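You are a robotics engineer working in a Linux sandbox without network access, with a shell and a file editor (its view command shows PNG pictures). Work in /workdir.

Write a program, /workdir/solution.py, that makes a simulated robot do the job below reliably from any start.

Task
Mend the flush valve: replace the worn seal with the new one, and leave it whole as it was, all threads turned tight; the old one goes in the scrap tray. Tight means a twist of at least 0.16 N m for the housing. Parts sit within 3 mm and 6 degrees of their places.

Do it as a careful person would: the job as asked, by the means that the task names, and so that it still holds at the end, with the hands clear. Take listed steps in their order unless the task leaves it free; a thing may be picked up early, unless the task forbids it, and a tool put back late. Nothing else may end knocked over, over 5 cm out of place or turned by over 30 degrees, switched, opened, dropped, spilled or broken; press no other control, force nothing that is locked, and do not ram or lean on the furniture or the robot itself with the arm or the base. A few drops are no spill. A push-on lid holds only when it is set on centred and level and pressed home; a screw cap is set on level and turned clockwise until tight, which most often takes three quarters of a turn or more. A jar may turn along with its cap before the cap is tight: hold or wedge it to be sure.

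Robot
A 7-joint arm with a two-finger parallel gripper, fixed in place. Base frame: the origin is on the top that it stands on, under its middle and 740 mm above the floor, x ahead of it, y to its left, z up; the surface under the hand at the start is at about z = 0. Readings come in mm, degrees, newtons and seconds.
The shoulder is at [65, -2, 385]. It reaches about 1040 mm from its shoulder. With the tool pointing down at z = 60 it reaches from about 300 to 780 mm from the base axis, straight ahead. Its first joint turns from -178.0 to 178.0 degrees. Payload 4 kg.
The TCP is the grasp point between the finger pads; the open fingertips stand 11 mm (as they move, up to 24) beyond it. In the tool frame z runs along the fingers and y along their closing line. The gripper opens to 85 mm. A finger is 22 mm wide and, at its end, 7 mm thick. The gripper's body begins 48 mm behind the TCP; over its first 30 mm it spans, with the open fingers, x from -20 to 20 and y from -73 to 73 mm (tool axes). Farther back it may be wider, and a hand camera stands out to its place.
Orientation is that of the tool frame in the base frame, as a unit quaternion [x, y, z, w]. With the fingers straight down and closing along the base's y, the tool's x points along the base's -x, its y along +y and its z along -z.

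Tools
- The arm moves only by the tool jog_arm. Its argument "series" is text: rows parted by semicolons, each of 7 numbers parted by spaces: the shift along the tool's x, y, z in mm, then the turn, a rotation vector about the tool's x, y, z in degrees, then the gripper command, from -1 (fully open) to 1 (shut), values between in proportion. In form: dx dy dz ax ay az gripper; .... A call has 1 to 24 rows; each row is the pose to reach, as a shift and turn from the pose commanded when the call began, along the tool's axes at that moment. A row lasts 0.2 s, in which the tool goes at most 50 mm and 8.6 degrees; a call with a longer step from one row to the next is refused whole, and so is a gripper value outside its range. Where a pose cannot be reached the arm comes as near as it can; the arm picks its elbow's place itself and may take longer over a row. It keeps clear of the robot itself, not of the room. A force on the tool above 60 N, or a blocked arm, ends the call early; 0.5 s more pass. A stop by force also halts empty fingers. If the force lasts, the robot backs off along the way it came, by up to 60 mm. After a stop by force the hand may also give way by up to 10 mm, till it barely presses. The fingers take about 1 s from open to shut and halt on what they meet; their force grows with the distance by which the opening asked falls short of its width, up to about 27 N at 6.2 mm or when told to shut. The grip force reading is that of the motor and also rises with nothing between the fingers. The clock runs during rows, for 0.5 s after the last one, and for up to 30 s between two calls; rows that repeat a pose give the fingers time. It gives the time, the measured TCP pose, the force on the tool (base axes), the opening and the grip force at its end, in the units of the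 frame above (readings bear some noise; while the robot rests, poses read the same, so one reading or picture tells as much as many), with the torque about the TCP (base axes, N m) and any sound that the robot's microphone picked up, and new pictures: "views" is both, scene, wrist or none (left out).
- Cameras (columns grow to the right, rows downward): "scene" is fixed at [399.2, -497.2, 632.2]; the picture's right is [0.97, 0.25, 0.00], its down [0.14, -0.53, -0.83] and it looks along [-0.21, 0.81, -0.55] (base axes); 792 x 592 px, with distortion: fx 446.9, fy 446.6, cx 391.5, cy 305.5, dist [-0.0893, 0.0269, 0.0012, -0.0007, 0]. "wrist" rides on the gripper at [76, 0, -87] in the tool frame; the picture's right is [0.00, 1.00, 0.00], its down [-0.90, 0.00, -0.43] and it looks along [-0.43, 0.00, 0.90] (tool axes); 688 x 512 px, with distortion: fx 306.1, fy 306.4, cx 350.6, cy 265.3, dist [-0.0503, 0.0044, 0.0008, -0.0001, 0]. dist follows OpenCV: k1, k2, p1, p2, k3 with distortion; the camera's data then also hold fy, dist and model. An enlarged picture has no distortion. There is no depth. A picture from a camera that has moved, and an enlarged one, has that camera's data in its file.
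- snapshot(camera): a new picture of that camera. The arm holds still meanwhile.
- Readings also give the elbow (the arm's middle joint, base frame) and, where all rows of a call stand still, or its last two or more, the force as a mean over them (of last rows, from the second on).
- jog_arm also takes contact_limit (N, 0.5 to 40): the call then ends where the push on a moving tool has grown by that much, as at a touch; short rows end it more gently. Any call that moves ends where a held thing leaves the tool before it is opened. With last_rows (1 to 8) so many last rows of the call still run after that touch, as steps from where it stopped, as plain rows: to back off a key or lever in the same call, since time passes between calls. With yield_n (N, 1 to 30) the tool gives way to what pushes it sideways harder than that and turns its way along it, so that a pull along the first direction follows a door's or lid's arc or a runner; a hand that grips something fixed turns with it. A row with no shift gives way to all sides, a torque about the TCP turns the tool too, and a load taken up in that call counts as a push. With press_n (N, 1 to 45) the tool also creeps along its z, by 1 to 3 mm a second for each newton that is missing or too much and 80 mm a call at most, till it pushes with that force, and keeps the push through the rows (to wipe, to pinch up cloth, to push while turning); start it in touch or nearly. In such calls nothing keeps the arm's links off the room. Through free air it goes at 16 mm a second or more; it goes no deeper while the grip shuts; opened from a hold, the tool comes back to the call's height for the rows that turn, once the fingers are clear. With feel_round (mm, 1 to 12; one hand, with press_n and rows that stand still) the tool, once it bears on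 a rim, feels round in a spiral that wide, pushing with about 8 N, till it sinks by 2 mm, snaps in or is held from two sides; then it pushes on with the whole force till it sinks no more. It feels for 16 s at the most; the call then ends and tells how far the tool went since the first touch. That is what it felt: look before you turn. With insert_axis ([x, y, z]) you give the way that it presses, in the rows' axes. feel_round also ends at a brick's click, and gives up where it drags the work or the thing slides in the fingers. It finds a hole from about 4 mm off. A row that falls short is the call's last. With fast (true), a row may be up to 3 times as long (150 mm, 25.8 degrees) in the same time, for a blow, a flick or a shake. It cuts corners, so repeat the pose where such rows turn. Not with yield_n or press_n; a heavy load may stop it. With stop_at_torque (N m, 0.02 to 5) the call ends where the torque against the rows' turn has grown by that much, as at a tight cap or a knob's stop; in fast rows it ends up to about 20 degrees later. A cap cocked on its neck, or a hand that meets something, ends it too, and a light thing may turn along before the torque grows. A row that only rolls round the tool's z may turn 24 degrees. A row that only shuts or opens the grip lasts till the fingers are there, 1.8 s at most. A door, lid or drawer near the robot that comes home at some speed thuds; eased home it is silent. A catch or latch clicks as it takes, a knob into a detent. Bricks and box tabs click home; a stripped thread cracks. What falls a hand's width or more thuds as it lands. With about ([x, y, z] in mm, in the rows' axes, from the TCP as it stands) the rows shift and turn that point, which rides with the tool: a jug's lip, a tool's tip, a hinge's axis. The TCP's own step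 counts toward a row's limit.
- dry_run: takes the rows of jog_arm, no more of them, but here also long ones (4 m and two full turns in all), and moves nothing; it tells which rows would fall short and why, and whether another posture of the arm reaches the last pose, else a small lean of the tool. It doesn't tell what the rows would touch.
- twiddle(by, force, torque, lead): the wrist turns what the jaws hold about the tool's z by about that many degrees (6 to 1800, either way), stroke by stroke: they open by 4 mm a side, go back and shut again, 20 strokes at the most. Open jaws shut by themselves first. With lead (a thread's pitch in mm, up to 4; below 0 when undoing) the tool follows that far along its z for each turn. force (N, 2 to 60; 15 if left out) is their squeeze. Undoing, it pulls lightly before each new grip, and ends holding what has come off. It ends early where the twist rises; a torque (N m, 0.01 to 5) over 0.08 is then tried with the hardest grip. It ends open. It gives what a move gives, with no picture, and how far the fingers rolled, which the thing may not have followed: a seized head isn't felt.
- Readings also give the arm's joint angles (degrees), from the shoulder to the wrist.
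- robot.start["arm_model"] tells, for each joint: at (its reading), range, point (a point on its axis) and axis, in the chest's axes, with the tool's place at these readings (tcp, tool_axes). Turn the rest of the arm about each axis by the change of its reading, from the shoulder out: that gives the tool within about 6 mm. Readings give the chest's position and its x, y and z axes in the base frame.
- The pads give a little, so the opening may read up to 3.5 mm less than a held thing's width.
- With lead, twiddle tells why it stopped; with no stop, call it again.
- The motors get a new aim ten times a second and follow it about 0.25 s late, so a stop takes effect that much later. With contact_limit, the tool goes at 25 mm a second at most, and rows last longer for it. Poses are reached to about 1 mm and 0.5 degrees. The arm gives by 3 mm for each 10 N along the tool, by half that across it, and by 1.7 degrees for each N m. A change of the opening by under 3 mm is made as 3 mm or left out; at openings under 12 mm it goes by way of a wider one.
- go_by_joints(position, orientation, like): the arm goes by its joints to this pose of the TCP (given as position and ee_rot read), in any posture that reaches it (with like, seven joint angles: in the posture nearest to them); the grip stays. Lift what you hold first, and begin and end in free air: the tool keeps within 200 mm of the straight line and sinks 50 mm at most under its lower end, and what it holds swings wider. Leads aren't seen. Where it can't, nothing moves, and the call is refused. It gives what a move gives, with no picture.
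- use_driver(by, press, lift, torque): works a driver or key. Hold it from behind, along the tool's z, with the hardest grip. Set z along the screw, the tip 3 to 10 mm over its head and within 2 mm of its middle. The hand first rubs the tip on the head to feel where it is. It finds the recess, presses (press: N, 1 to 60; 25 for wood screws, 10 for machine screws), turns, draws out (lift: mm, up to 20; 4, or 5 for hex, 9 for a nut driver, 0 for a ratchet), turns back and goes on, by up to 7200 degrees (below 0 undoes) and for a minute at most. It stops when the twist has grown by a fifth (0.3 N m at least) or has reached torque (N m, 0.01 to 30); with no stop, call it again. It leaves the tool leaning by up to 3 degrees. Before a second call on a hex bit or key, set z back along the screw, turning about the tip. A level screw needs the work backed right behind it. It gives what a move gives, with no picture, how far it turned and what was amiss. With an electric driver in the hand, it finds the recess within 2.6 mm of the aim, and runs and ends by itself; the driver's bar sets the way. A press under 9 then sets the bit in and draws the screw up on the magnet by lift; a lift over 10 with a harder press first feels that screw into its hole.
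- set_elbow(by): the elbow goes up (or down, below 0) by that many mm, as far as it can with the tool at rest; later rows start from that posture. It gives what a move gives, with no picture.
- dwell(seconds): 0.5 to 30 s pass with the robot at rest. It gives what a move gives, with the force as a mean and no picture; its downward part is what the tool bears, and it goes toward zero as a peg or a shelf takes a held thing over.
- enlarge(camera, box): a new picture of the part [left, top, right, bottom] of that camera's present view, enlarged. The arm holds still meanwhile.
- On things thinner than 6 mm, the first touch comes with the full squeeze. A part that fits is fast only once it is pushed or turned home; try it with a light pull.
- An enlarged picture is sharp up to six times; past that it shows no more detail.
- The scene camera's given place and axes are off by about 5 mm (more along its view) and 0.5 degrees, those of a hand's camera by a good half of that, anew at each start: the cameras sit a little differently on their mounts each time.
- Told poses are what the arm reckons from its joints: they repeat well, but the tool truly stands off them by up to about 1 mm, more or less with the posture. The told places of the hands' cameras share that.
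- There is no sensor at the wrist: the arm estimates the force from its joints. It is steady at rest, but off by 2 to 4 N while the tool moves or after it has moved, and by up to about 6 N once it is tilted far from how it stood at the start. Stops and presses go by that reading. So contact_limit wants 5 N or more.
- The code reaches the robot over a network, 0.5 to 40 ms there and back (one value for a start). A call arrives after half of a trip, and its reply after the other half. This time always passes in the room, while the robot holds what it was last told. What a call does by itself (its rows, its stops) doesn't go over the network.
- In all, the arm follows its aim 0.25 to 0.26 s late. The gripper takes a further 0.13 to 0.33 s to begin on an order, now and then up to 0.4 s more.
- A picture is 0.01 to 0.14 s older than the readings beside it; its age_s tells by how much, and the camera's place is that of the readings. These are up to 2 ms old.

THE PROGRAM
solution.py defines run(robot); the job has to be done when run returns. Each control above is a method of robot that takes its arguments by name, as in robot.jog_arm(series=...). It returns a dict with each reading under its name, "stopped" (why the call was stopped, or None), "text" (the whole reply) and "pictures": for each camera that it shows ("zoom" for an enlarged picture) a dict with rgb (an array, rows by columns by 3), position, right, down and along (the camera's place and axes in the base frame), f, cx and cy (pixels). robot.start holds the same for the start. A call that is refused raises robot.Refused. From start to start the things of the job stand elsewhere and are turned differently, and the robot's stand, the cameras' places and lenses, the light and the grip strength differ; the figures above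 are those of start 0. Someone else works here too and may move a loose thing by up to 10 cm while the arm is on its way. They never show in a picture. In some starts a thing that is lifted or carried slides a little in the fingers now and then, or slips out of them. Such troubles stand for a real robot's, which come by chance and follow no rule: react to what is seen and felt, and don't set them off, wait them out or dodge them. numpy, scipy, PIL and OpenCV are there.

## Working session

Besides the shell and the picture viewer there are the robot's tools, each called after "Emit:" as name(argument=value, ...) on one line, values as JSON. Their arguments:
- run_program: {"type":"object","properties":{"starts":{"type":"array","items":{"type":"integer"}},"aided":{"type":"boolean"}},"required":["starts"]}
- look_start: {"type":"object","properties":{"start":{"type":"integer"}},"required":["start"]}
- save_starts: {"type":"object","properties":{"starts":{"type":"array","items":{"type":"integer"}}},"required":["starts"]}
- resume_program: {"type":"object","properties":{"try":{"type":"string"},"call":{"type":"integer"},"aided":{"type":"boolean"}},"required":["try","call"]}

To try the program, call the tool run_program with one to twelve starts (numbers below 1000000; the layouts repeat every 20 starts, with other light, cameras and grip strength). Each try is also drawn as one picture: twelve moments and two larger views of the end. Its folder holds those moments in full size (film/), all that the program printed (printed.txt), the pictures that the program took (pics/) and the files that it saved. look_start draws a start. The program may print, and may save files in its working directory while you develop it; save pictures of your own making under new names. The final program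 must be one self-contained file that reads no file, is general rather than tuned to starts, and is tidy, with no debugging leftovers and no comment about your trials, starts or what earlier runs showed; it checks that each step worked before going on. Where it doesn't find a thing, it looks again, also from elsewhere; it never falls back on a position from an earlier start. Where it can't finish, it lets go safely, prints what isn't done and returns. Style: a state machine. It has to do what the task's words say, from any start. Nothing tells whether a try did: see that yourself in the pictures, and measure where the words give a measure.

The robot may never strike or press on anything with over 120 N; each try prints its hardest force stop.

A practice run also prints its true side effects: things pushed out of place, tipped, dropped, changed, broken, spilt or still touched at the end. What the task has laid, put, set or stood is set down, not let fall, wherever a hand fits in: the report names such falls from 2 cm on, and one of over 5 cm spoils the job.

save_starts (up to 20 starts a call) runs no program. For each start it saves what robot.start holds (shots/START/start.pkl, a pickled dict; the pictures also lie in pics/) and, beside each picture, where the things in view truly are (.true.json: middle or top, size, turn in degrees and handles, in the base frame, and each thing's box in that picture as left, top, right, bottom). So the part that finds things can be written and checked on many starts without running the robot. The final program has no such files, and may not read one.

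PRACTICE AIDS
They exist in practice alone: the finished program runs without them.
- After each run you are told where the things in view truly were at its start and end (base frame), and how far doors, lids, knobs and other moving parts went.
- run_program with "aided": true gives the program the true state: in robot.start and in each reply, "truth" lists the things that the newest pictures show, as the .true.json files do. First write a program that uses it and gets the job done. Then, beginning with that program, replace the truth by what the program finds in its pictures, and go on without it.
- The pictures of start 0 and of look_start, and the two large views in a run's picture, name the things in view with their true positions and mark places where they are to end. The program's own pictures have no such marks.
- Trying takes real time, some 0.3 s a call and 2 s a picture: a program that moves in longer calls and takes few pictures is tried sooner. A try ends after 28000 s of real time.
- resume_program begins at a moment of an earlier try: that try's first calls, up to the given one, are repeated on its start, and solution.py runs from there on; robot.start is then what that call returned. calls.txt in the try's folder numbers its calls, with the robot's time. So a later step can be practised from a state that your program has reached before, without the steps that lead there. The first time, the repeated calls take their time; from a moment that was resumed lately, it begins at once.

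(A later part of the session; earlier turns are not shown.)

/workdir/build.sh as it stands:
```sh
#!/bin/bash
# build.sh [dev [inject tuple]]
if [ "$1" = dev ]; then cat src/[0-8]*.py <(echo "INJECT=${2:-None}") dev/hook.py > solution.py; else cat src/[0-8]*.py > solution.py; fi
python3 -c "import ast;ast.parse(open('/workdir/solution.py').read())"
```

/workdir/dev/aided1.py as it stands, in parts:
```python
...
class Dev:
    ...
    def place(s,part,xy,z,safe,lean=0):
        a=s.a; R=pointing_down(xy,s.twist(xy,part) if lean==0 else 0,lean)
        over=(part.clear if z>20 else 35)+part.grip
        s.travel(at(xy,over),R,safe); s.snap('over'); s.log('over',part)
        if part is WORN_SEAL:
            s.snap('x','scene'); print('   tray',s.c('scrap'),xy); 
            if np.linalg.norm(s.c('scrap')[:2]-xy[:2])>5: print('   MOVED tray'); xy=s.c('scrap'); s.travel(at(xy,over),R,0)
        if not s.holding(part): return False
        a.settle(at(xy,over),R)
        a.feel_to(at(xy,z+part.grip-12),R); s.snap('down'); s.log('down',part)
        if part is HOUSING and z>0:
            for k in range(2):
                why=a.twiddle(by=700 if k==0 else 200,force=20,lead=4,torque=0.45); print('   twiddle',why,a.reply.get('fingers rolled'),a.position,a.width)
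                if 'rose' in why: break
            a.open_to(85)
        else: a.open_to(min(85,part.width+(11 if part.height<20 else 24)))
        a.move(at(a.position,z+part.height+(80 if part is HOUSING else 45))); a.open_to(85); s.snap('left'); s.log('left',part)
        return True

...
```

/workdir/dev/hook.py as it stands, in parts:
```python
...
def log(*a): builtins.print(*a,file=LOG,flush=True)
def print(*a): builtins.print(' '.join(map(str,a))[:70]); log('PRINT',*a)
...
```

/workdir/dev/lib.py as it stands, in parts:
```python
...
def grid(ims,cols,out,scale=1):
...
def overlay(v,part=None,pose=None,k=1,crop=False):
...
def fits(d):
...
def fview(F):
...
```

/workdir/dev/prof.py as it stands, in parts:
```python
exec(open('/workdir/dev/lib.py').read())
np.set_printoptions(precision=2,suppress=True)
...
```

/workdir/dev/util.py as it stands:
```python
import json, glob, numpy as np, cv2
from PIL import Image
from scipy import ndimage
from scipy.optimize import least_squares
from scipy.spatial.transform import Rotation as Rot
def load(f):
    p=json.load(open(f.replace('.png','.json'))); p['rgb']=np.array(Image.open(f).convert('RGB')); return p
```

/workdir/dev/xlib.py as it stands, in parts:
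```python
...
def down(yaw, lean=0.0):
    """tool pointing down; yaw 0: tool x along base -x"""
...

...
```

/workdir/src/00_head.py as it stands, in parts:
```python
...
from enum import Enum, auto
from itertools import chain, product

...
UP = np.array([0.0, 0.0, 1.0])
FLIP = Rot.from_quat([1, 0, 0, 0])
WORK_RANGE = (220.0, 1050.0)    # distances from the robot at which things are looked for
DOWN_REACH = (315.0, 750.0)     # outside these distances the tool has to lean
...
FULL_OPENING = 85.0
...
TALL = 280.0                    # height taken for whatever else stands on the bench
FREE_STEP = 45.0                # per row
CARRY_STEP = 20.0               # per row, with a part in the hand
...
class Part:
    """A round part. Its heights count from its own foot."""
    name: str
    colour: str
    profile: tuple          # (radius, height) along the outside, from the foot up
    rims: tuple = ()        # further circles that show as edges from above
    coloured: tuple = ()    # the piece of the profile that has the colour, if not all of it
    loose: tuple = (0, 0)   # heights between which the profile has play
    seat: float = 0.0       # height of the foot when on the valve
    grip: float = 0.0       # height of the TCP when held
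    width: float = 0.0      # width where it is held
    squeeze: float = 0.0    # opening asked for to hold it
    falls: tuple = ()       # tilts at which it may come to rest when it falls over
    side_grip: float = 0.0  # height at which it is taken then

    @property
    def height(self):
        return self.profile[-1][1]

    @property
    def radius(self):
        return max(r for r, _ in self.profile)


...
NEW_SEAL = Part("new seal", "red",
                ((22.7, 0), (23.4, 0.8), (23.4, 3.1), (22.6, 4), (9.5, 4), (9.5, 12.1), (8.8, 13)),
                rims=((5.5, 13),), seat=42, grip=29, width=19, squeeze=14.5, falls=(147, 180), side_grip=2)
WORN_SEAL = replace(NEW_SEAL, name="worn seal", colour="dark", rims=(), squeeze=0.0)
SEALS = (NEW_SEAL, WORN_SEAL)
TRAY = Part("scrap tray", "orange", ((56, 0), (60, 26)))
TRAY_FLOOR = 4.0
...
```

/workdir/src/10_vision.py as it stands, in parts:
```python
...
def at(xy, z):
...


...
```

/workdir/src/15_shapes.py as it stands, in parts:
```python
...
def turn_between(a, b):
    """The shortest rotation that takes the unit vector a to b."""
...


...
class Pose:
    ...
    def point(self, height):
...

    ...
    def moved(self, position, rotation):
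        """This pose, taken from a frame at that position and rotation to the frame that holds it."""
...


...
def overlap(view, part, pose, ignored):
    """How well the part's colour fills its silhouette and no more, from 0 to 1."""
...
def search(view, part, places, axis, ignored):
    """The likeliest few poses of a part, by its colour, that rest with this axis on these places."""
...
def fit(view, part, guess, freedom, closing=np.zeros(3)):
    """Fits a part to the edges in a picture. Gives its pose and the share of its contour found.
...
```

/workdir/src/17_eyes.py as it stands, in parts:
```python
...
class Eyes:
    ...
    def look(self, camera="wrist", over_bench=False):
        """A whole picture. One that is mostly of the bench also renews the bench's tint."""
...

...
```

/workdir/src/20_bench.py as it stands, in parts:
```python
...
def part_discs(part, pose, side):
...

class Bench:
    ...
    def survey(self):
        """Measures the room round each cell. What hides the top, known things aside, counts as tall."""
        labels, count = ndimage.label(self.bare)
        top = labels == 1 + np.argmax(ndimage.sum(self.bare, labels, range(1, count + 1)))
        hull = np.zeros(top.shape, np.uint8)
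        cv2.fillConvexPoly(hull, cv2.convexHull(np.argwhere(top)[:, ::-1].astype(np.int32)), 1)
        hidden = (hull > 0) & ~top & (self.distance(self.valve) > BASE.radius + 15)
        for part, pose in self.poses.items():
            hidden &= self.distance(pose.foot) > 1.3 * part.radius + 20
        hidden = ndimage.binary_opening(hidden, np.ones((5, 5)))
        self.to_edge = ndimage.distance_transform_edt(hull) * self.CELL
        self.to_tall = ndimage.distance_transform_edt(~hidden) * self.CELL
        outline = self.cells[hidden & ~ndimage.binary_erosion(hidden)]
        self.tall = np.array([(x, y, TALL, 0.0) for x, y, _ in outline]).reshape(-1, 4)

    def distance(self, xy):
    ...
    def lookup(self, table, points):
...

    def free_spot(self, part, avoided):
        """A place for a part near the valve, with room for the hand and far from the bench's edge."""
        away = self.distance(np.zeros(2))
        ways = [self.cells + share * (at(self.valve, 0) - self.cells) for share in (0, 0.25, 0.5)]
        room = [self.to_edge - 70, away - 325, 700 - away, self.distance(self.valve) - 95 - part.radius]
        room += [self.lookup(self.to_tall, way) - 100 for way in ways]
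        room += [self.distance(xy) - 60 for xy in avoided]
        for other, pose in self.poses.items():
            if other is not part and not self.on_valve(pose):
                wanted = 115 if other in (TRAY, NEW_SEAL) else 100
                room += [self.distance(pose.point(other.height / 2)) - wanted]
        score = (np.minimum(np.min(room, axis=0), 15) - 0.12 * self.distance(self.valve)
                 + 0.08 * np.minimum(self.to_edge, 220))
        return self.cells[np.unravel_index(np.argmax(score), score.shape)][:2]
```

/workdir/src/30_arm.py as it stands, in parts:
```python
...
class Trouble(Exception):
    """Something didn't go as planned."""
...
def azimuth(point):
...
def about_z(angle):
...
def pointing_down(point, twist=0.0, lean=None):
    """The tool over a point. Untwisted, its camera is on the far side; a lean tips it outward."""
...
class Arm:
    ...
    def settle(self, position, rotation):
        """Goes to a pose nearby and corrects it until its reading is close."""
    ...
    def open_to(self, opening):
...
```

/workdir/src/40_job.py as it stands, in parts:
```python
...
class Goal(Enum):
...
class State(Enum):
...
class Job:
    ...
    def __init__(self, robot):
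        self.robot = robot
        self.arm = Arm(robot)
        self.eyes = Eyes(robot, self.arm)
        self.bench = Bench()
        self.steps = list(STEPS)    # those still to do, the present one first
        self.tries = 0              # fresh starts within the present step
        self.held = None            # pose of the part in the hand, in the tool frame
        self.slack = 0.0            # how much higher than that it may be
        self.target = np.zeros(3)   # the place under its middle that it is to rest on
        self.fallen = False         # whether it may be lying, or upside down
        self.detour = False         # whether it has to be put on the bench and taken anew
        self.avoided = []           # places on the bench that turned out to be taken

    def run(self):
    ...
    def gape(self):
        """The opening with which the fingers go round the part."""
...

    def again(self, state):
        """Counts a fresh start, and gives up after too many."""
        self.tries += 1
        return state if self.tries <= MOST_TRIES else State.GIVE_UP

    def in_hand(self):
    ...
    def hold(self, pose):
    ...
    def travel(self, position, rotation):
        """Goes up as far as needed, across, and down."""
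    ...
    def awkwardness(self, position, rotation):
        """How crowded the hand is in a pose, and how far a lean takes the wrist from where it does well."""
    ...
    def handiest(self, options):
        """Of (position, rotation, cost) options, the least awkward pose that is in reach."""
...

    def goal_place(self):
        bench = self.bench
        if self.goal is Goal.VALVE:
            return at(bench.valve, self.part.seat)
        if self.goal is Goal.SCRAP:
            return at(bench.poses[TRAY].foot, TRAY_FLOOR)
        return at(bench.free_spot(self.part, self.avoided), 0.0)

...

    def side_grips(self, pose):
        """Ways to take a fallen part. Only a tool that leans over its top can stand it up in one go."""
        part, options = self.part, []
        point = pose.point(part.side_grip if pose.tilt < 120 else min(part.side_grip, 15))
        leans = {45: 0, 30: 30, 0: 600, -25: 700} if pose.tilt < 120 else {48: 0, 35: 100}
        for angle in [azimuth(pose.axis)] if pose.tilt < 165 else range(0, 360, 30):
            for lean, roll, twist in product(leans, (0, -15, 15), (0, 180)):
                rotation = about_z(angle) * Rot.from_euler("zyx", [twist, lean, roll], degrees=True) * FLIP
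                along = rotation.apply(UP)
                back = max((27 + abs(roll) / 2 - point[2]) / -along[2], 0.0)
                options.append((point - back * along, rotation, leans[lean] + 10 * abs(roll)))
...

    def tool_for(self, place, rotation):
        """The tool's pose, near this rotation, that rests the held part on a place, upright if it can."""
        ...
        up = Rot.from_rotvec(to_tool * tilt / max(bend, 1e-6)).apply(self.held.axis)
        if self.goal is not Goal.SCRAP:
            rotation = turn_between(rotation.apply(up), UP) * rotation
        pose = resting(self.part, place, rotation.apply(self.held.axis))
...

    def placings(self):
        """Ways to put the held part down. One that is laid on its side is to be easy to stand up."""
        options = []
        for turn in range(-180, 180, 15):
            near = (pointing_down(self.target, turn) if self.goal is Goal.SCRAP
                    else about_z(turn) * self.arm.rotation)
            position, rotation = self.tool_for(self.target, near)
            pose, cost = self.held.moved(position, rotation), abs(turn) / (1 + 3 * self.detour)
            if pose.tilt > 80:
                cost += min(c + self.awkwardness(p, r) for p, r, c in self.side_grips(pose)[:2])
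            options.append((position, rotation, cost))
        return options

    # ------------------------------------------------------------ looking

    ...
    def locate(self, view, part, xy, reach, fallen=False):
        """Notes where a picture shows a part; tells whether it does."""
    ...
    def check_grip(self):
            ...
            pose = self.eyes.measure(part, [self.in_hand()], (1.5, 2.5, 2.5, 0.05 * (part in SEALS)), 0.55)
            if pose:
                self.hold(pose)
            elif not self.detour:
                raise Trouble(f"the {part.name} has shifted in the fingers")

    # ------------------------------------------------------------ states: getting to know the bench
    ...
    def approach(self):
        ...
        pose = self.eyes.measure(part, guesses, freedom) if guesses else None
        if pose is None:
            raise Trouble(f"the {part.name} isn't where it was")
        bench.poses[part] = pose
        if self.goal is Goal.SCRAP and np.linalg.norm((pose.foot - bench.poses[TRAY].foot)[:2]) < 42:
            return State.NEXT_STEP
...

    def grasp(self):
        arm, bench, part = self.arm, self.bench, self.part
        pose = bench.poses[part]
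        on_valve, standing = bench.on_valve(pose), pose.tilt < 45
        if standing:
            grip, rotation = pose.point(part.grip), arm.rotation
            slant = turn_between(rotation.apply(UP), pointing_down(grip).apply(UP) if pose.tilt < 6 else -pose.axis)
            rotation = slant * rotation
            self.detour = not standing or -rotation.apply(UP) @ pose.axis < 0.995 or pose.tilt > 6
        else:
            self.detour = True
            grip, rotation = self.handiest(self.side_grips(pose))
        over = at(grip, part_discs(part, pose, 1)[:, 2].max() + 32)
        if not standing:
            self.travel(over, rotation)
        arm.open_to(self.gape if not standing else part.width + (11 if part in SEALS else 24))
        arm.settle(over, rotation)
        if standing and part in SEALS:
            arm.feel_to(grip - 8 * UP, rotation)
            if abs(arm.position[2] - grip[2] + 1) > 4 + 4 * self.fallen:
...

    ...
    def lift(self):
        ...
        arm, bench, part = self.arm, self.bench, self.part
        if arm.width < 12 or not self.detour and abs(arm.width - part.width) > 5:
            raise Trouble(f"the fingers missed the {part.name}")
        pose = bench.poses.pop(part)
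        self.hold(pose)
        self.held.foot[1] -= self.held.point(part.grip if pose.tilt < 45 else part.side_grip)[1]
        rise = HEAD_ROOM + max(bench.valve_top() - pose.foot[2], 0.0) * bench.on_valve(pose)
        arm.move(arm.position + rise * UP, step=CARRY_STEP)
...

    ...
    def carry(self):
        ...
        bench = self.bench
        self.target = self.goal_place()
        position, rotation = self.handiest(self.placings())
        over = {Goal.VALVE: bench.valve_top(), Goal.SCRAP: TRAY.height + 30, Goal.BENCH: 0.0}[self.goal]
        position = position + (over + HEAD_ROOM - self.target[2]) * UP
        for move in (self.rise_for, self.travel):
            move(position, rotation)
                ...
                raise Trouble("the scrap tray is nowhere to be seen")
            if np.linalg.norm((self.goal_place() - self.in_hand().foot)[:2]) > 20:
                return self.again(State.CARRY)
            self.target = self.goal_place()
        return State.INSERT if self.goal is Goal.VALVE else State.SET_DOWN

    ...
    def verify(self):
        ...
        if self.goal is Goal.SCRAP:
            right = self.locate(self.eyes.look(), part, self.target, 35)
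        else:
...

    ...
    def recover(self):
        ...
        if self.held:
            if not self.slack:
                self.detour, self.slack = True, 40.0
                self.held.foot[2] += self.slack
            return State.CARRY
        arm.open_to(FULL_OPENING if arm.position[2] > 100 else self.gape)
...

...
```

View /tmp/a.png

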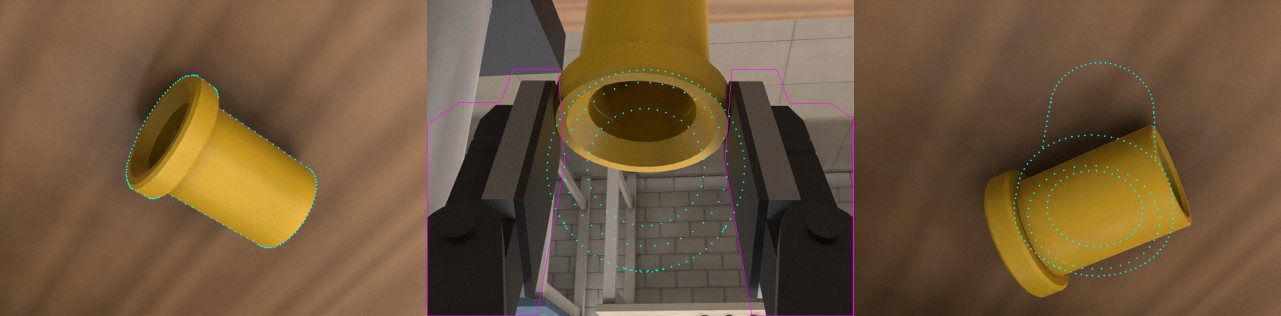

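View /tmp/b.png

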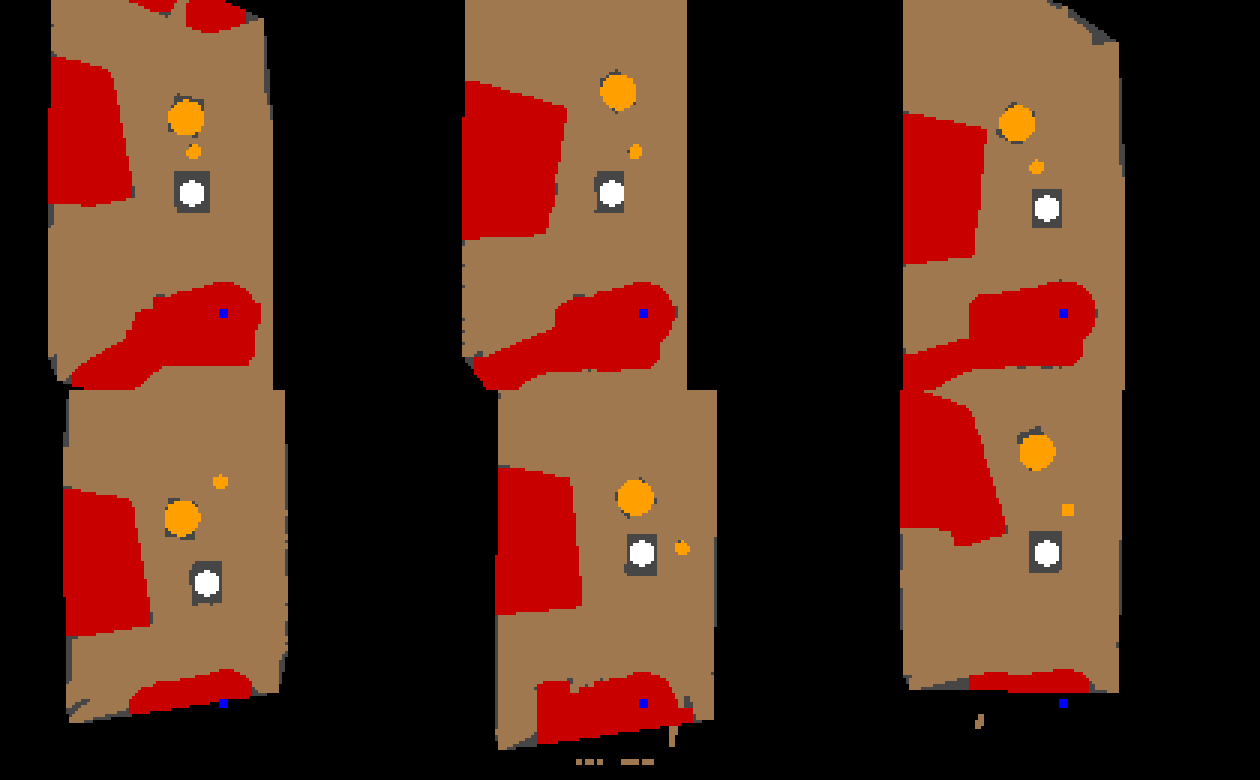

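```bash
cd /workdir && python3 - <<'E'
def sub(p,old,new,cnt=1):
    s=open(p).read(); assert s.count(old)>=1,(p,old); open(p,'w').write(s.replace(old,new,cnt))
def between(p,a,b,new):
    s=open(p).read(); i=s.index(a); j=s.index(b,i) if b else len(s); open(p,'w').write(s[:i]+new+s[j:])
H,B,J='src/00_head.py','src/20_bench.py','src/40_job.py'
sub(H,"WORK_RANGE = (220.0,","WORK_RANGE = (160.0,")
sub(H,"FREE_STEP =","ROBOT_FOOT = (230.0, 40.0)      # radius and height of what the robot stands on\nFREE_STEP =")
sub(B,'''        self.tall = np.array([(x, y, TALL, 0.0) for x, y, _ in outline]).reshape(-1, 4)
''','''        self.tall = np.array([(x, y, TALL if np.hypot(x, y) > ROBOT_FOOT[0] else ROBOT_FOOT[1], 0.0)
                              for x, y, _ in outline]).reshape(-1, 4)
''')
between(B,"    def free_spot(",None,'''    def free_spots(self, part, near, avoided):
        """Places for a part, the best first, each with a cost for want of room and for being far off."""
        away = self.distance(np.zeros(2))
        ways = [self.cells + share * (at(self.valve, 0) - self.cells) for share in (0, 0.25, 0.5)]
        room = [self.to_edge - 70, away - 325, 700 - away, self.distance(self.valve) - 95 - part.radius]
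        room += [self.lookup(self.to_tall, way) - 100 for way in ways]
        room += [self.distance(xy) - 60 for xy in avoided]
        for other, pose in self.poses.items():
            if other is not part and not self.on_valve(pose):
                wanted = 115 if other in (TRAY, NEW_SEAL) else 100
                room += [self.distance(pose.point(other.height / 2)) - wanted]
        cost = 1.2 * self.distance(near) - 10 * np.minimum(np.min(room, axis=0), 15)
        cost -= 0.8 * np.minimum(self.to_edge, 220)
        while True:
            best = np.unravel_index(np.argmin(cost), cost.shape)
            yield self.cells[best], cost[best]
            cost[self.distance(self.cells[best]) < 70] = np.inf
''')
sub(H,"from itertools import chain, product","from itertools import chain, islice, product")
between(J,"    @property\n    def gape(","    def again(","")
sub(J,"        self.target = np.zeros(3)   # the","        self.gape = FULL_OPENING    # with which the fingers go round it\n        self.target = np.zeros(3)   # the")
between(J,"    def goal_place(","    def side_grips(",'''    def goal_places(self):
        """The places that the part may go to, the best first, each with a cost."""
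        bench = self.bench
        if self.goal is Goal.VALVE:
            return [(at(bench.valve, self.part.seat), 0.0)]
        if self.goal is Goal.SCRAP:
            return [(at(bench.poses[TRAY].foot, TRAY_FLOOR), 0.0)]
        near, count = (self.arm.position, 8) if self.detour else (bench.valve, 1)
        return list(islice(bench.free_spots(self.part, near, self.avoided), count))

    def top_grips(self, grip):
        """Ways to take a standing part that let it be put down unturned. Each try favours another side."""
        end = self.goal_places()[0][0] + self.part.grip * UP
        favoured = (0, 70, -70)[self.tries % 3]
        rotations = {twist: pointing_down(grip, twist) for twist in range(-135, 136, 15)}
        return [(grip, rotation, abs(twist - favoured) + self.awkwardness(end, rotation))
                for twist, rotation in rotations.items()]

''')
sub(J,'''        for angle in [azimuth(pose.axis)] if''','''        if part is WORN_SEAL:
            leans = {0: 0, 25: 100, -25: 100}
        for angle in [azimuth(pose.axis)] if''')
sub(J,"        if self.goal is not Goal.SCRAP:\n","        if self.goal is not Goal.SCRAP and not self.slack:\n")
between(J,"    def placings(","    # ------------------------------------------------------------ looking",'''    def placings(self):
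        """Ways to put the held part down. One that is laid on its side is to be easy to stand up."""
        options = []
        for (place, cost), turn in product(self.goal_places(), range(-180, 180, 20)):
            near = pointing_down(place, turn) if self.goal is Goal.SCRAP else about_z(turn) * self.arm.rotation
            position, rotation = self.tool_for(place, near)
            pose = self.held.moved(position, rotation)
            if pose.tilt > 80 and self.detour:
                cost += min(self.awkwardness(p, r) for p, r, _ in self.side_grips(pose)[:2])
            options.append((position, rotation, cost + abs(turn)))
        return options

''')
sub(J,'''            if pose:
                self.hold(pose)
            elif not self.detour:
                raise Trouble(f"the {part.name} has shifted in the fingers")
''','''            if pose is None:
                raise Trouble(f"the {part.name} has shifted in the fingers")
            self.hold(pose)
''')
sub(J,'''        self.detour = False
        known = bench.poses[part]
''','''        self.detour, self.gape = False, part.width + (11 if part in SEALS else 24)
        known = bench.poses[part]
''')
between(J,"    def grasp(","        if standing and part in SEALS:",'''    def grasp(self):
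        """Closes the fingers on the part. One that can't be taken along its axis needs a detour."""
        arm, bench, part = self.arm, self.bench, self.part
        pose = bench.poses[part]
        on_valve, standing = bench.on_valve(pose), pose.tilt < 45
        if standing:
            grip = pose.point(part.grip)
            along = pointing_down(grip).apply(UP) if pose.tilt < 6 else -pose.axis
            rotation = turn_between(arm.rotation.apply(UP), along) * arm.rotation
        else:
            self.gape = min(2 * part.radius + 24, FULL_OPENING)
            grip, rotation = self.handiest(self.side_grips(pose))
        self.detour = part is not WORN_SEAL and (pose.tilt > 6 or rotation.apply(UP)[2] > -0.995)
        over = at(grip, part_discs(part, pose, 1)[:, 2].max() + 32)
        if not standing:
            self.travel(over, rotation)
        arm.open_to(self.gape)
        arm.settle(over, rotation)
''')
sub(J,'''        if arm.width < 12 or not self.detour and abs(arm.width - part.width) > 5:
            raise Trouble(f"the fingers missed the {part.name}")
        pose = bench.poses.pop(part)
        self.hold(pose)
        self.held.foot[1] -= self.held.point(part.grip if pose.tilt < 45 else part.side_grip)[1]
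''','''        pose = bench.poses[part]
        standing = pose.tilt < 45
        if arm.width < 12 or standing and abs(arm.width - part.width) > 5:
            raise Trouble(f"the fingers missed the {part.name}")
        self.hold(bench.poses.pop(part))
        self.held.foot[1] -= self.held.point(part.grip if standing else part.side_grip)[1]
''')
sub(J,'''        self.target = self.goal_place()
        position, rotation = self.handiest(self.placings())
''','''        position, rotation = self.handiest(self.placings())
        middle = self.held.moved(position, rotation).point(self.part.height / 2)
        self.target = at(middle, self.goal_places()[0][0][2])
''')
sub(J,'''            if np.linalg.norm((self.goal_place() - self.in_hand().foot)[:2]) > 20:
                return self.again(State.CARRY)
            self.target = self.goal_place()
''','''            self.target = at(bench.poses[TRAY].foot, TRAY_FLOOR)
            if np.linalg.norm((self.target - self.in_hand().foot)[:2]) > 20:
                return self.again(State.CARRY)
''')
sub(J,"right = self.locate(self.eyes.look(), part, self.target, 35)","right = self.locate(self.eyes.look(), part, self.target, 35, fallen=True)")
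sub(J,"                self.held.foot[2] += self.slack\n","                self.held.foot -= self.slack * arm.rotation.inv().apply(UP)\n")
sub(J,"            if not self.slack:\n                self.detour, self.slack = True, 40.0","            if not self.slack:\n                self.detour, self.slack = True, 30.0")
E
./build.sh dev "(0,[0,1],(0.25,0.9),'stop')"; python3 - <<'E'
import pickle,numpy as np
for i in range(20):
    s=pickle.load(open(f'/workdir/shots/{i}/start.pkl','rb'))
    g=np.random.default_rng(int(s['pictures']['wrist']['rgb'].sum())+0); print(i,g.choice([0,1]),round(g.uniform(.25,.9),2),end='; ')
E
./build.sh dev "(0,[1],(0.25,0.9),'stop')"
```

```text
0 0 0.88; 1 1 0.31; 2 1 0.26; 3 0 0.66; 4 1 0.52; 5 0 0.42; 6 1 0.32; 7 0 0.45; 8 1 0.8; 9 0 0.41; 10 1 0.65; 11 0 0.53; 12 1 0.42; 13 0 0.3; 14 1 0.5; 15 0 0.79; 16 0 0.73; 17 1 0.54; 18 1 0.28; 19 1 0.33; 
```

Emit:
run_program(starts=[0,1,2,3,4,5])

```text
start 0: the program ran to its end; ended at 270 s after 251 calls; force stops 0; side effects: none; picture: runs/032_start0/film.png
truly, at the start (base frame, mm): new seal middle [538.0, 97.0, 7.0], turned -89.0 degrees; piston middle [400.0, 105.0, 115.0], turned 0.0 degrees; overflow sleeve middle [400.0, 105.0, 174.0], turned 0.0 degrees; housing middle [400.0, 105.0, 90.0], turned 0.0 degrees; worn seal middle [400.0, 105.0, 49.0], turned 0.0 degrees; scrap top [648.0, 123.0, 4.0], turned 166.0 degrees
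truly, at the end (base frame, mm): new seal middle [538.0, 97.0, 7.0], turned -89.0 degrees; piston middle [400.0, 105.0, 115.0], turned 0.0 degrees; blue float middle [399.0, 105.0, 103.0], turned 0.0 degrees; green float middle [399.0, 105.0, 126.0], turned 0.0 degrees; overflow sleeve middle [310.0, 201.0, 25.0], turned 0.0 degrees; housing middle [141.0, 97.0, 29.0], turned -7.0 degrees; worn seal middle [400.0, 105.0, 49.0], turned 0.0 degrees; scrap top [648.0, 123.0, 4.0], turned 166.0 degrees
DROPPED housing [340.3 -19.5 179.2]
carry: injected
grasp: the housing or its place is out of reach
grasp: the housing or its place is out of reach
approach: the housing isn't where it was
approach: the housing isn't where it was
grasp: the housing or its place is out of reach
Not done: housing on the bench

start 1: the program ran to its end; ended at 259 s after 182 calls; force stops 0; side effects: none; picture: runs/032_start1/film.png
truly, at the start (base frame, mm): new seal middle [538.0, 28.0, 7.0], turned -84.0 degrees; piston middle [400.0, 105.0, 115.0], turned 0.0 degrees; overflow sleeve middle [400.0, 105.0, 174.0], turned 0.0 degrees; housing middle [400.0, 105.0, 90.0], turned 0.0 degrees; worn seal middle [400.0, 105.0, 49.0], turned 0.0 degrees; scrap top [731.0, 80.0, 4.0], turned 31.0 degrees
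truly, at the end (base frame, mm): new seal middle [538.0, 28.0, 7.0], turned -84.0 degrees; piston middle [400.0, 105.0, 115.0], turned 0.0 degrees; blue float middle [400.0, 105.0, 103.0], turned 0.0 degrees; green float middle [401.0, 105.0, 126.0], turned 0.0 degrees; overflow sleeve middle [300.0, 190.0, 25.0], turned 0.0 degrees; housing middle [160.0, 290.0, 60.0], turned -12.0 degrees; worn seal middle [400.0, 105.0, 49.0], turned 0.0 degrees; scrap top [731.0, 80.0, 4.0], turned 31.0 degrees; leaflet middle [493.0, 368.0, 133.0], turned -10.0 degrees
DROPPED housing [529.7 160.5 179.5]
carry: injected
lift: the fingers missed the housing

start 2: the program ran to its end; ended at 249 s after 188 calls; force stops 0; side effects: none; picture: runs/032_start2/film.png
truly, at the start (base frame, mm): new seal middle [485.0, 87.0, 7.0], turned 132.0 degrees; piston middle [350.0, 55.0, 115.0], turned 0.0 degrees; overflow sleeve middle [350.0, 55.0, 174.0], turned 0.0 degrees; housing middle [350.0, 55.0, 90.0], turned 0.0 degrees; worn seal middle [350.0, 55.0, 49.0], turned 0.0 degrees; scrap top [627.0, 153.0, 4.0], turned -26.0 degrees; leaflet middle [411.0, 368.0, 133.0], turned -7.0 degrees
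truly, at the end (base frame, mm): new seal middle [485.0, 87.0, 7.0], turned 132.0 degrees; piston middle [350.0, 55.0, 115.0], turned 0.0 degrees; blue float middle [350.0, 54.0, 103.0], turned 0.0 degrees; green float middle [350.0, 54.0, 126.0], turned 0.0 degrees; overflow sleeve middle [300.0, 169.0, 25.0], turned 0.0 degrees; housing middle [489.0, -120.0, 60.0], turned -163.0 degrees; worn seal middle [350.0, 55.0, 49.0], turned 0.0 degrees; scrap top [627.0, 153.0, 4.0], turned -26.0 degrees; scrap tray middle [627.0, 153.0, 13.0], turned -26.0 degrees
DROPPED housing [435.6 -26.4 308.3]
carry: injected

start 3: the program ran to its end; ended at 219 s after 152 calls; force stops 0; side effects: none; picture: runs/032_start3/film.png
truly, at the start (base frame, mm): new seal middle [733.0, 7.0, 7.0], turned 179.0 degrees; piston middle [400.0, 55.0, 115.0], turned 0.0 degrees; overflow sleeve middle [400.0, 55.0, 174.0], turned 0.0 degrees; housing middle [400.0, 55.0, 90.0], turned 0.0 degrees; worn seal middle [400.0, 55.0, 49.0], turned 0.0 degrees; scrap top [609.0, 136.0, 4.0], turned 174.0 degrees; leaflet middle [454.0, 362.0, 133.0], turned 9.0 degrees; scrap tray middle [609.0, 136.0, 13.0], turned 174.0 degrees
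truly, at the end (base frame, mm): new seal middle [733.0, 7.0, 7.0], turned 179.0 degrees; piston middle [400.0, 55.0, 115.0], turned 0.0 degrees; blue float middle [400.0, 55.0, 103.0], turned 0.0 degrees; green float middle [400.0, 55.0, 126.0], turned 0.0 degrees; overflow sleeve middle [519.0, 0.0, 25.0], turned 0.0 degrees; housing middle [600.0, -90.0, 60.0], turned 20.0 degrees; worn seal middle [400.0, 55.0, 49.0], turned 0.0 degrees; scrap top [610.0, 136.0, 4.0], turned 174.0 degrees; scrap tray middle [610.0, 136.0, 13.0], turned 174.0 degrees
DROPPED housing [491.4 160.2 161.5]
carry: injected

start 4: the program ran to its end; ended at 145 s after 96 calls; force stops 0; side effects: none; picture: runs/032_start4/film.png
truly, at the start (base frame, mm): new seal middle [520.0, -129.0, 7.0], turned -93.0 degrees; piston middle [500.0, 5.0, 115.0], turned 0.0 degrees; overflow sleeve middle [500.0, 5.0, 174.0], turned 0.0 degrees; housing middle [500.0, 5.0, 90.0], turned 0.0 degrees; worn seal middle [500.0, 5.0, 49.0], turned 0.0 degrees; scrap top [682.0, 25.0, 4.0], turned -60.0 degrees; leaflet middle [529.0, 313.0, 133.0], turned 6.0 degrees
truly, at the end (base frame, mm): new seal middle [520.0, -129.0, 7.0], turned -93.0 degrees; piston middle [500.0, 5.0, 115.0], turned 0.0 degrees; blue float middle [501.0, 5.0, 103.0], turned 0.0 degrees; green float middle [501.0, 5.0, 126.0], turned 0.0 degrees; overflow sleeve middle [370.0, 9.0, 25.0], turned 140.0 degrees; housing middle [590.0, 111.0, 60.0], turned -170.0 degrees; worn seal middle [500.0, 5.0, 49.0], turned 0.0 degrees; scrap top [682.0, 25.0, 4.0], turned -60.0 degrees; leaflet middle [529.0, 313.0, 133.0], turned 6.0 degrees; scrap tray middle [682.0, 25.0, 13.0], turned -60.0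 degrees
DROPPED housing [589.9 109.9 161.0]
carry: injected

start 5: the program ran to its end; ended at 309 s after 243 calls; force stops 0; side effects: none; picture: runs/032_start5/film.png
truly, at the start (base frame, mm): new seal middle [642.0, -14.0, 7.0], turned -25.0 degrees; piston middle [500.0, 55.0, 115.0], turned 0.0 degrees; overflow sleeve middle [500.0, 55.0, 174.0], turned 0.0 degrees; housing middle [500.0, 55.0, 90.0], turned 0.0 degrees; worn seal middle [500.0, 55.0, 49.0], turned 0.0 degrees; scrap top [839.0, 87.0, 4.0], turned 19.0 degrees
truly, at the end (base frame, mm): new seal middle [642.0, -14.0, 7.0], turned -25.0 degrees; piston middle [500.0, 55.0, 115.0], turned 0.0 degrees; blue float middle [500.0, 55.0, 103.0], turned 0.0 degrees; green float middle [500.0, 55.0, 126.0], turned 0.0 degrees; overflow sleeve middle [439.0, 170.0, 25.0], turned 0.0 degrees; housing middle [320.0, 122.0, 60.0], turned 165.0 degrees; worn seal middle [500.0, 55.0, 49.0], turned 0.0 degrees; scrap top [839.0, 87.0, 4.0], turned 19.0 degrees
DROPPED housing [394.7  51.5 307.8]
carry: injected
carry: the housing has shifted in the fingers
```

```bash
cd /workdir && cat > /tmp/lg.py <<'E'
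import sys,re
# condensed log from the first trouble on: best fit per call only
for d in sys.argv[1:]:
    print('==',d); L=open(d+'/log.txt').read().split('\n')
    i=next((k for k,l in enumerate(L) if 'DROPPED' in l or 'PRINT' in l),len(L)); L=L[max(i-3,0):]
    out=[]; last=None
    for l in L:
        m=re.match(r'   fit (\d+) .*found (\S+) ov (\S+)',l)
        if m:
            sc=float(m[2])+float(m[3]); l=re.sub(r'(overflow sleeve|housing|piston|new seal|worn seal) ','',l)
            if last and last[0]==m[1]:
                last[1].append((sc,l)); last[1].sort(reverse=True); out[-1]=last[1][0][1]+' | 2nd '+re.search(r'tilt.*ov \S+',last[1][1][1])[0]
                continue
            last=(m[1],[(sc,l)])
        else: last=None
        if re.match(r'\[(release|set_down|next_step|withdraw|recover|carry)\]',l) : l=' '.join(l.split()[:2])
        l=l.replace('stopped in row','row').replace('the force on the tool changed','F').replace('(1 is at the shoulder)','')
        out.append(l[:170])
    s='\n'.join(out[:int(__import__('os').environ.get('N',45))]); s=re.sub(r'  +',' ',s); print(s)
E
N=40 python3 /tmp/lg.py runs/032_start{1,2,5}
```

```text
== runs/032_start1
[lift] 73 t=117.8 housing [400.5 104.5 160.3] w 58.0 j7 104.0
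[carry] 74
 fit 76 [400.2 104.7 256.0] moved [ 0.4 -0.2 1.2] tilt 0.3 az -32 found 0.97 ov 0.80
 DROPPED housing [529.7 160.5 179.5]
PRINT carry: injected
[recover] 79
[search] 82 t=127.4 housing [529.9 159.8 244.2] w 84.9 j7 117.0
 fit 84 [391.9 106.2 87.1] moved [-8.4 1.6 -2.4] tilt 6.3 az 27 found 0.36 ov 0.58 | 2nd tilt 4.1 az 25 found 0.28 ov 0.57
[approach] 87 t=139.4 housing [588.4 178.2 428.9] w 84.9 j7 -7.5
 fit 91 [456.2 189.9 29.3] moved [3.7 3.4 0.3] tilt 89.9 az 158 found 0.90 ov 0.78 | 2nd tilt 89.9 az -22 found 0.70 ov 0.78
[grasp] 91 t=142.1 housing [455.6 186.6 183.4] w 84.9 j7 -13.7
[lift] 102 t=158.5 housing [418.4 204.9 29.8] w 57.5 j7 74.1
[carry] 103
 fit 106 [455.8 190.8 289.0] moved [-0.1 -0.1 0.2] tilt 90.4 az 159 found 0.94 ov 0.79
 fit 110 [151.5 290.4 40.9] moved [ 0.1 0.3 -0.3] tilt 90.4 az 119 found 0.94 ov 0.94
[set_down] 111
 ! 116 174.4 [130.2, 325.6, 29.7] row 4: F 57.5
[release] 116
[approach] 119 t=178.9 housing [130.8 324.7 164.3] w 85.1 j7 4.4
 fit 124 [150.2 290.2 29.2] moved [-0.9 -1.5 0.2] tilt 89.7 az 119 found 0.87 ov 0.96 | 2nd tilt 89.1 az -61 found 0.80 ov 0.95
[grasp] 124 t=183.6 housing [149.8 290.2 184.1] w 85.1 j7 -85.8
[lift] 135 t=200.3 housing [130.6 325.9 28.5] w 0.0 j7 -4.7
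PRINT lift: the fingers missed the housing
[recover] 135
[search] 139 t=206.1 housing [130.9 325.9 244.0] w 84.9 j7 2.5
 fit 143 [392.2 106.3 89.0] moved [-8.0 1.7 -0.5] tilt 6.6 az 29 found 0.32 ov 0.58 | 2nd tilt 4.4 az 23 found 0.24 ov 0.52
 by joints [66.5, -5.9, -6.7, 110.9, 3.4, 55.4, -12.1] None
[approach] 147 t=222.6 housing [177.8 343.8 430.7] w 84.9 j7 -12.1
 fit 152 [206.6 214.5 29.0] moved [ 0.6 0.1 -0.0] tilt 89.7 az 126 found 0.81 ov 0.92 | 2nd tilt 88.6 az -53 found 0.70 ov 0.92
[grasp] 152 t=225.9 housing [207.9 213.0 183.7] w 84.9 j7 -21.0
[lift] 160 t=239.3 housing [182.0 247.8 29.0] w 57.5 j7 1.2
[carry] 161
 fit 164 [205.9 213.6 115.1] moved [-0.5 -0.1 -1.6] tilt 89.0 az 126 found 0.98 ov 0.70
 fit 168 [159.5 289.6 70.9] moved [ 1.6 -0.4 -0.5] tilt 0.5 az -140 found 0.99 ov 0.82
[set_down] 169
 ! 174 250.6 [159.9, 290.6, 100.9] row 5: F 57.5
[release] 174
[approach] 177 t=254.6 housing [159.8 290.2 163.7] w 85.1 j7 81.6
 fit 181 [160.4 289.4 59.9] moved [-0.1 0.1 0.4] tilt 0.5 az 147 found 0.94 ov 0.89 | 2nd tilt 180.0 az 92 found 0.84 ov 0.88
[next_step] 181
== runs/032_start2
[lift] 76 t=116.8 housing [350.1 56.0 160.7] w 57.9 j7 104.1
[carry] 77
 fit 79 [349.0 56.4 254.9] moved [-0.8 0.4 -1.1] tilt 0.2 az 133 found 0.96 ov 0.79
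 DROPPED housing [435.6 -26.4 308.3]
PRINT carry: injected
[recover] 81
[search] 84 t=123.5 housing [435.5 -26.4 308.3] w 84.9 j7 139.2
 fit 86 [342.7 57.6 89.2] moved [-7.4 2.2 -0.3] tilt 5.7 az 24 found 0.33 ov 0.57 | 2nd tilt 2.0 az -80 found 0.22 ov 0.58
[approach] 89 t=135.7 housing [496.3 -31.2 428.8] w 84.9 j7 -0.4
 fit 93 [481.8 -96.0 28.6] moved [-0.9 0.4 -0.4] tilt 90.1 az -54 found 0.78 ov 0.79 | 2nd tilt 88.6 az 125 found 0.75 ov 0.78
[grasp] 93 t=139.1 housing [483.1 -97.2 184.5] w 84.9 j7 56.7
[lift] 103 t=154.6 housing [ 505.5 -128.4 28.7] w 57.6 j7 -18.9
[carry] 104
 fit 107 [481.0 -96.4 114.8] moved [-0.5 -0.0 -1.0] tilt 89.5 az -53 found 0.78 ov 0.84
 fit 111 [ 499.6 -119.3 71.4] moved [-0.1 1.6 0.1] tilt 0.6 az 56 found 0.85 ov 0.57
[set_down] 112
 ! 114 163.7 [498.8, -120.7, 99.7] row 5: F 57.6
[release] 114
[approach] 117 t=167.4 housing [ 498.9 -120.3 163.8] w 85.2 j7 -92.5
 fit 121 [ 499.6 -120.7 59.6] moved [1.7 0.3 0.1] tilt 179.6 az 86 found 0.98 ov 0.87 | 2nd tilt 0.1 az 139 found 0.86 ov 0.88
[grasp] 121 t=170.1 housing [ 499.7 -120.0 184.2] w 85.2 j7 -54.8
[lift] 132 t=187.1 housing [ 499.2 -120.9 104.7] w 57.6 j7 31.4
[carry] 133
 fit 136 [ 499.3 -119.8 72.4] moved [ 0.6 1.1 -2.8] tilt 179.4 az 80 found 0.84 ov 0.61
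 fit 141 [ 499.4 -116.6 41.3] moved [-0.2 -0.3 -0.8] tilt 90.3 az 80 found 0.93 ov 0.87
[set_down] 142
 ! 147 200.1 [491.9, -166.6, 27.9] row 5: F 57.6
[release] 147
[approach] 150 t=204.6 housing [ 491.3 -165.7 164.1] w 85.2 j7 113.8
 fit 155 [ 499.1 -121.3 28.7] moved [-0.5 -1.6 0.7] tilt 90.0 az -100 found 0.89 ov 0.81 | 2nd tilt 87.9 az 80 found 0.86 ov 0.81
[grasp] 155 t=209.5 housing [ 499.6 -119.4 183.7] w 85.2 j7 3.0
[lift] 165 t=224.9 housing [ 492.2 -161.0 28.4] w 57.6 j7 -24.6
[carry] 166
 fit 169 [ 499.2 -121.0 114.4] moved [-0.3 0.1 -1.7] tilt 88.6 az -100 found 0.92 ov 0.86
 fit 173 [ 489.8 -120.9 70.9] moved [ 0.8 1.8 -0.1] tilt 0.8 az 66 found 0.89 ov 0.62
[set_down] 174
 ! 179 235.5 [489.1, -120.6, 99.4] row 5: F 57.6
[release] 179
[approach] 182 t=239.4 housing [ 489.3 -120.9 164.2] w 85.2 j7 -94.2
 fit 187 [ 489.7 -118.7 59.4] moved [-0.6 0.8 -0.1] tilt 0.0 az -52 found 0.89 ov 0.63 | 2nd tilt 174.9 az -87 found 0.38 ov 0.60
== runs/032_start5
[lift] 67 t=112.6 housing [499.8 55.3 160.4] w 58.0 j7 108.4
[carry] 68
 fit 70 [499.9 55.3 255.0] moved [-0.2 0.8 0.3] tilt 0.2 az -67 found 0.91 ov 0.74
 DROPPED housing [394.7 51.5 307.8]
PRINT carry: injected
[recover] 72
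[search] 75 t=119.4 housing [394.7 51.5 307.8] w 85.1 j7 119.3
 fit 77 [507.5 64.9 121.7] moved [ 7.0 9.9 -3.8] tilt 9.2 az -117 found 0.35 ov 0.59 | 2nd tilt 2.4 az -16 found 0.27 ov 0.50
[approach] 80 t=131.1 housing [454.1 59.2 429.5] w 85.1 j7 -0.7
 fit 84 [334.5 52.4 28.5] moved [ 0.2 2.2 -0.5] tilt 89.7 az 180 found 0.79 ov 0.93 | 2nd tilt 88.2 az 1 found 0.73 ov 0.92
[grasp] 84 t=135.2 housing [332.1 53.4 184.6] w 85.1 j7 51.6
 dry row 3, 4, 5, 6, 7 (row 3: joint 4 at its end ; short by 13.0
 dry row 2, 3, 4, 5, 6 (row 2: joint 4 at its end ; short by 12.0
 dry row 3, 4, 5, 6, 7 (row 3: joint 4 at its end ; short by 11.0
 dry row 2, 3, 4, 5, 6 (row 2: joint 4 at its end ; short by 6.0 
 dry row 2, 3, 4, 5, 6, 7 (row 2: joint 4 at its end ; short by 1
 dry row 2, 3, 4, 5, 6, 7 (row 2: joint 4 at its end ; short by 7
 dry row 3, 4, 5, 6, 7, 8 (row 3: joint 4 at its end ; short by 1
 dry row 2, 3, 4, 5, 6, 7 (row 2: joint 4 at its end ; short by 4
[lift] 99 t=149.0 housing [293.8 52.7 28.8] w 57.6 j7 43.7
[carry] 100
 fit 103 [334.8 52.9 52.4] moved [ 0.7 0.2 -0.3] tilt 89.7 az 180 found 0.98 ov 0.92
 fit 107 [320.3 120.0 40.5] moved [-0.2 0.0 0.2] tilt 89.8 az 120 found 0.97 ov 0.94
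[set_down] 108
 ! 109 156.0 [300.1, 155.4, 29.2] row 5: F 57.6
[release] 109
[approach] 112 t=160.1 housing [299.6 154.9 164.1] w 82.8 j7 24.3
 fit 118 [317.5 117.7 29.2] moved [ 0.0 -0.3 0.2] tilt 89.9 az 120 found 0.90 ov 0.93 | 2nd tilt 90.8 az -60 found 0.72 ov 0.93
[grasp] 118 t=166.9 housing [321.0 120.2 183.7] w 85.1 j7 -94.0
[lift] 128 t=184.7 housing [297.2 153.2 29.2] w 57.6 j7 -17.8
[carry] 129
 fit 132 [317.8 117.5 113.4] moved [ 0.6 0.4 -2.2] tilt 88.9 az 120 found 0.97 ov 0.67
 fit 136 [300.5 161.3 71.2] moved [ 0.2 -1.4 -0.4] tilt 0.5 az -91 found 1.00 ov 0.82
[set_down] 137
 ! 142 195.7 [299.8, 160.4, 100.4] row 5: F 57.6
[release] 142
[approach] 145 t=199.6 housing [300.2 159.3 164.5] w 84.7 j7 72.4
 fit 149 [299.9 160.3 57.7] moved [ 0.0 -0.5 -1.8] tilt 179.7 az 89 found 0.92 ov 0.88 | 2nd tilt 0.2 az -73 found 0.91 ov 0.88
[grasp] 149 t=203.8 housing [300.3 161.3 183.9] w 84.7 j7 -32.5
[lift] 158 t=216.3 housing [300.4 160.4 102.0] w 57.6 j7 -12.0
```

```bash
cd /workdir && cat > /tmp/v.py <<'E'
import sys
exec(open('/workdir/dev/lib.py').read())
# usage: v.py out rundir n [n...]  -> best fit at each call number
out=sys.argv[1]; ims=[]; d=None
for a in sys.argv[2:]:
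    if not a.isdigit(): d=a; FF=fits(d); continue
    c=[F for F in FF if F['n']==int(a)]
    v=fview(c[0]); sc=[fit(v,F['part'],F['guess'],*F['args'])[1]+overlap(v,F['part'],F['pose'],v.hidden) for F in c]
    F=c[int(np.argmax(sc))]; im=overlay(v,F['part'],F['pose']) if os.environ.get('O','1')=='1' else v.rgb.copy()
    cv2.putText(im,f"{d[-7:]} {a} t{F['pose'].tilt:.0f}",(5,25),0,.9,(255,255,0),2); ims.append(im)
grid(ims,min(len(ims),int(os.environ.get('C',4))),out,float(os.environ.get('S',.47)))
E
O=0 python3 /tmp/v.py /tmp/a.png runs/032_start1 91 124 152 181 runs/032_start2 93 121 155 187 runs/032_start5 84 118 136 149; N=70 python3 /tmp/lg.py runs/032_start5 | tail -25
```

```text
[release] 172
[approach] 175 t=232.9 housing [307.4 117.2 164.1] w 82.8 j7 63.8
 fit 180 [299.1 159.5 28.7] moved [0.3 2.1 0.7] tilt 90.3 az -79 found 0.98 ov 0.93 | 2nd tilt 89.7 az 100 found 0.80 ov 0.93
[grasp] 180 t=235.4 housing [299.5 160.6 185.0] w 82.8 j7 22.4
[lift] 191 t=253.4 housing [306.7 119.7 28.7] w 57.6 j7 -31.7
[carry] 192
 fit 195 [299.6 158.9 114.5] moved [ 0.3 -1.2 -1.0] tilt 89.1 az -79 found 0.93 ov 0.75
 fit 199 [318.9 120.1 71.2] moved [-0.7 0.9 -0.9] tilt 0.3 az 62 found 0.98 ov 0.83
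[set_down] 200
 ! 202 262.5 [321.5, 120.2, 99.1] row 5: F 57.6
[release] 202
[approach] 205 t=265.9 housing [321.0 119.9 163.6] w 82.8 j7 -122.3
 fit 209 [321.8 117.5 60.3] moved [-0.8 0.6 0.8] tilt 179.6 az 90 found 0.99 ov 0.90 | 2nd tilt 0.1 az -153 found 0.91 ov 0.92
[grasp] 209 t=268.3 housing [320.9 119.8 184.6] w 82.8 j7 -62.9
[lift] 219 t=282.0 housing [322.0 117.4 104.8] w 57.6 j7 -136.7
[carry] 220
 fit 223 [321.8 118.0 75.2] moved [ 0.2 0.9 -0.1] tilt 180.0 az -89 found 0.47 ov 0.81
PRINT carry: the housing has shifted in the fingers
[recover] 223
[carry] 223
[set_down] 228
 ! 233 293.7 [319.8, 121.0, 105.1] row 11: F 57.6
[release] 233
[approach] 236 t=297.6 housing [319.6 120.5 163.6] w 84.7 j7 -136.3
 fit 242 [320.5 122.4 59.6] moved [0.5 0.6 0.1] tilt 0.2 az -51 found 0.94 ov 0.88 | 2nd tilt 179.9 az -88 found 0.90 ov 0.87
```

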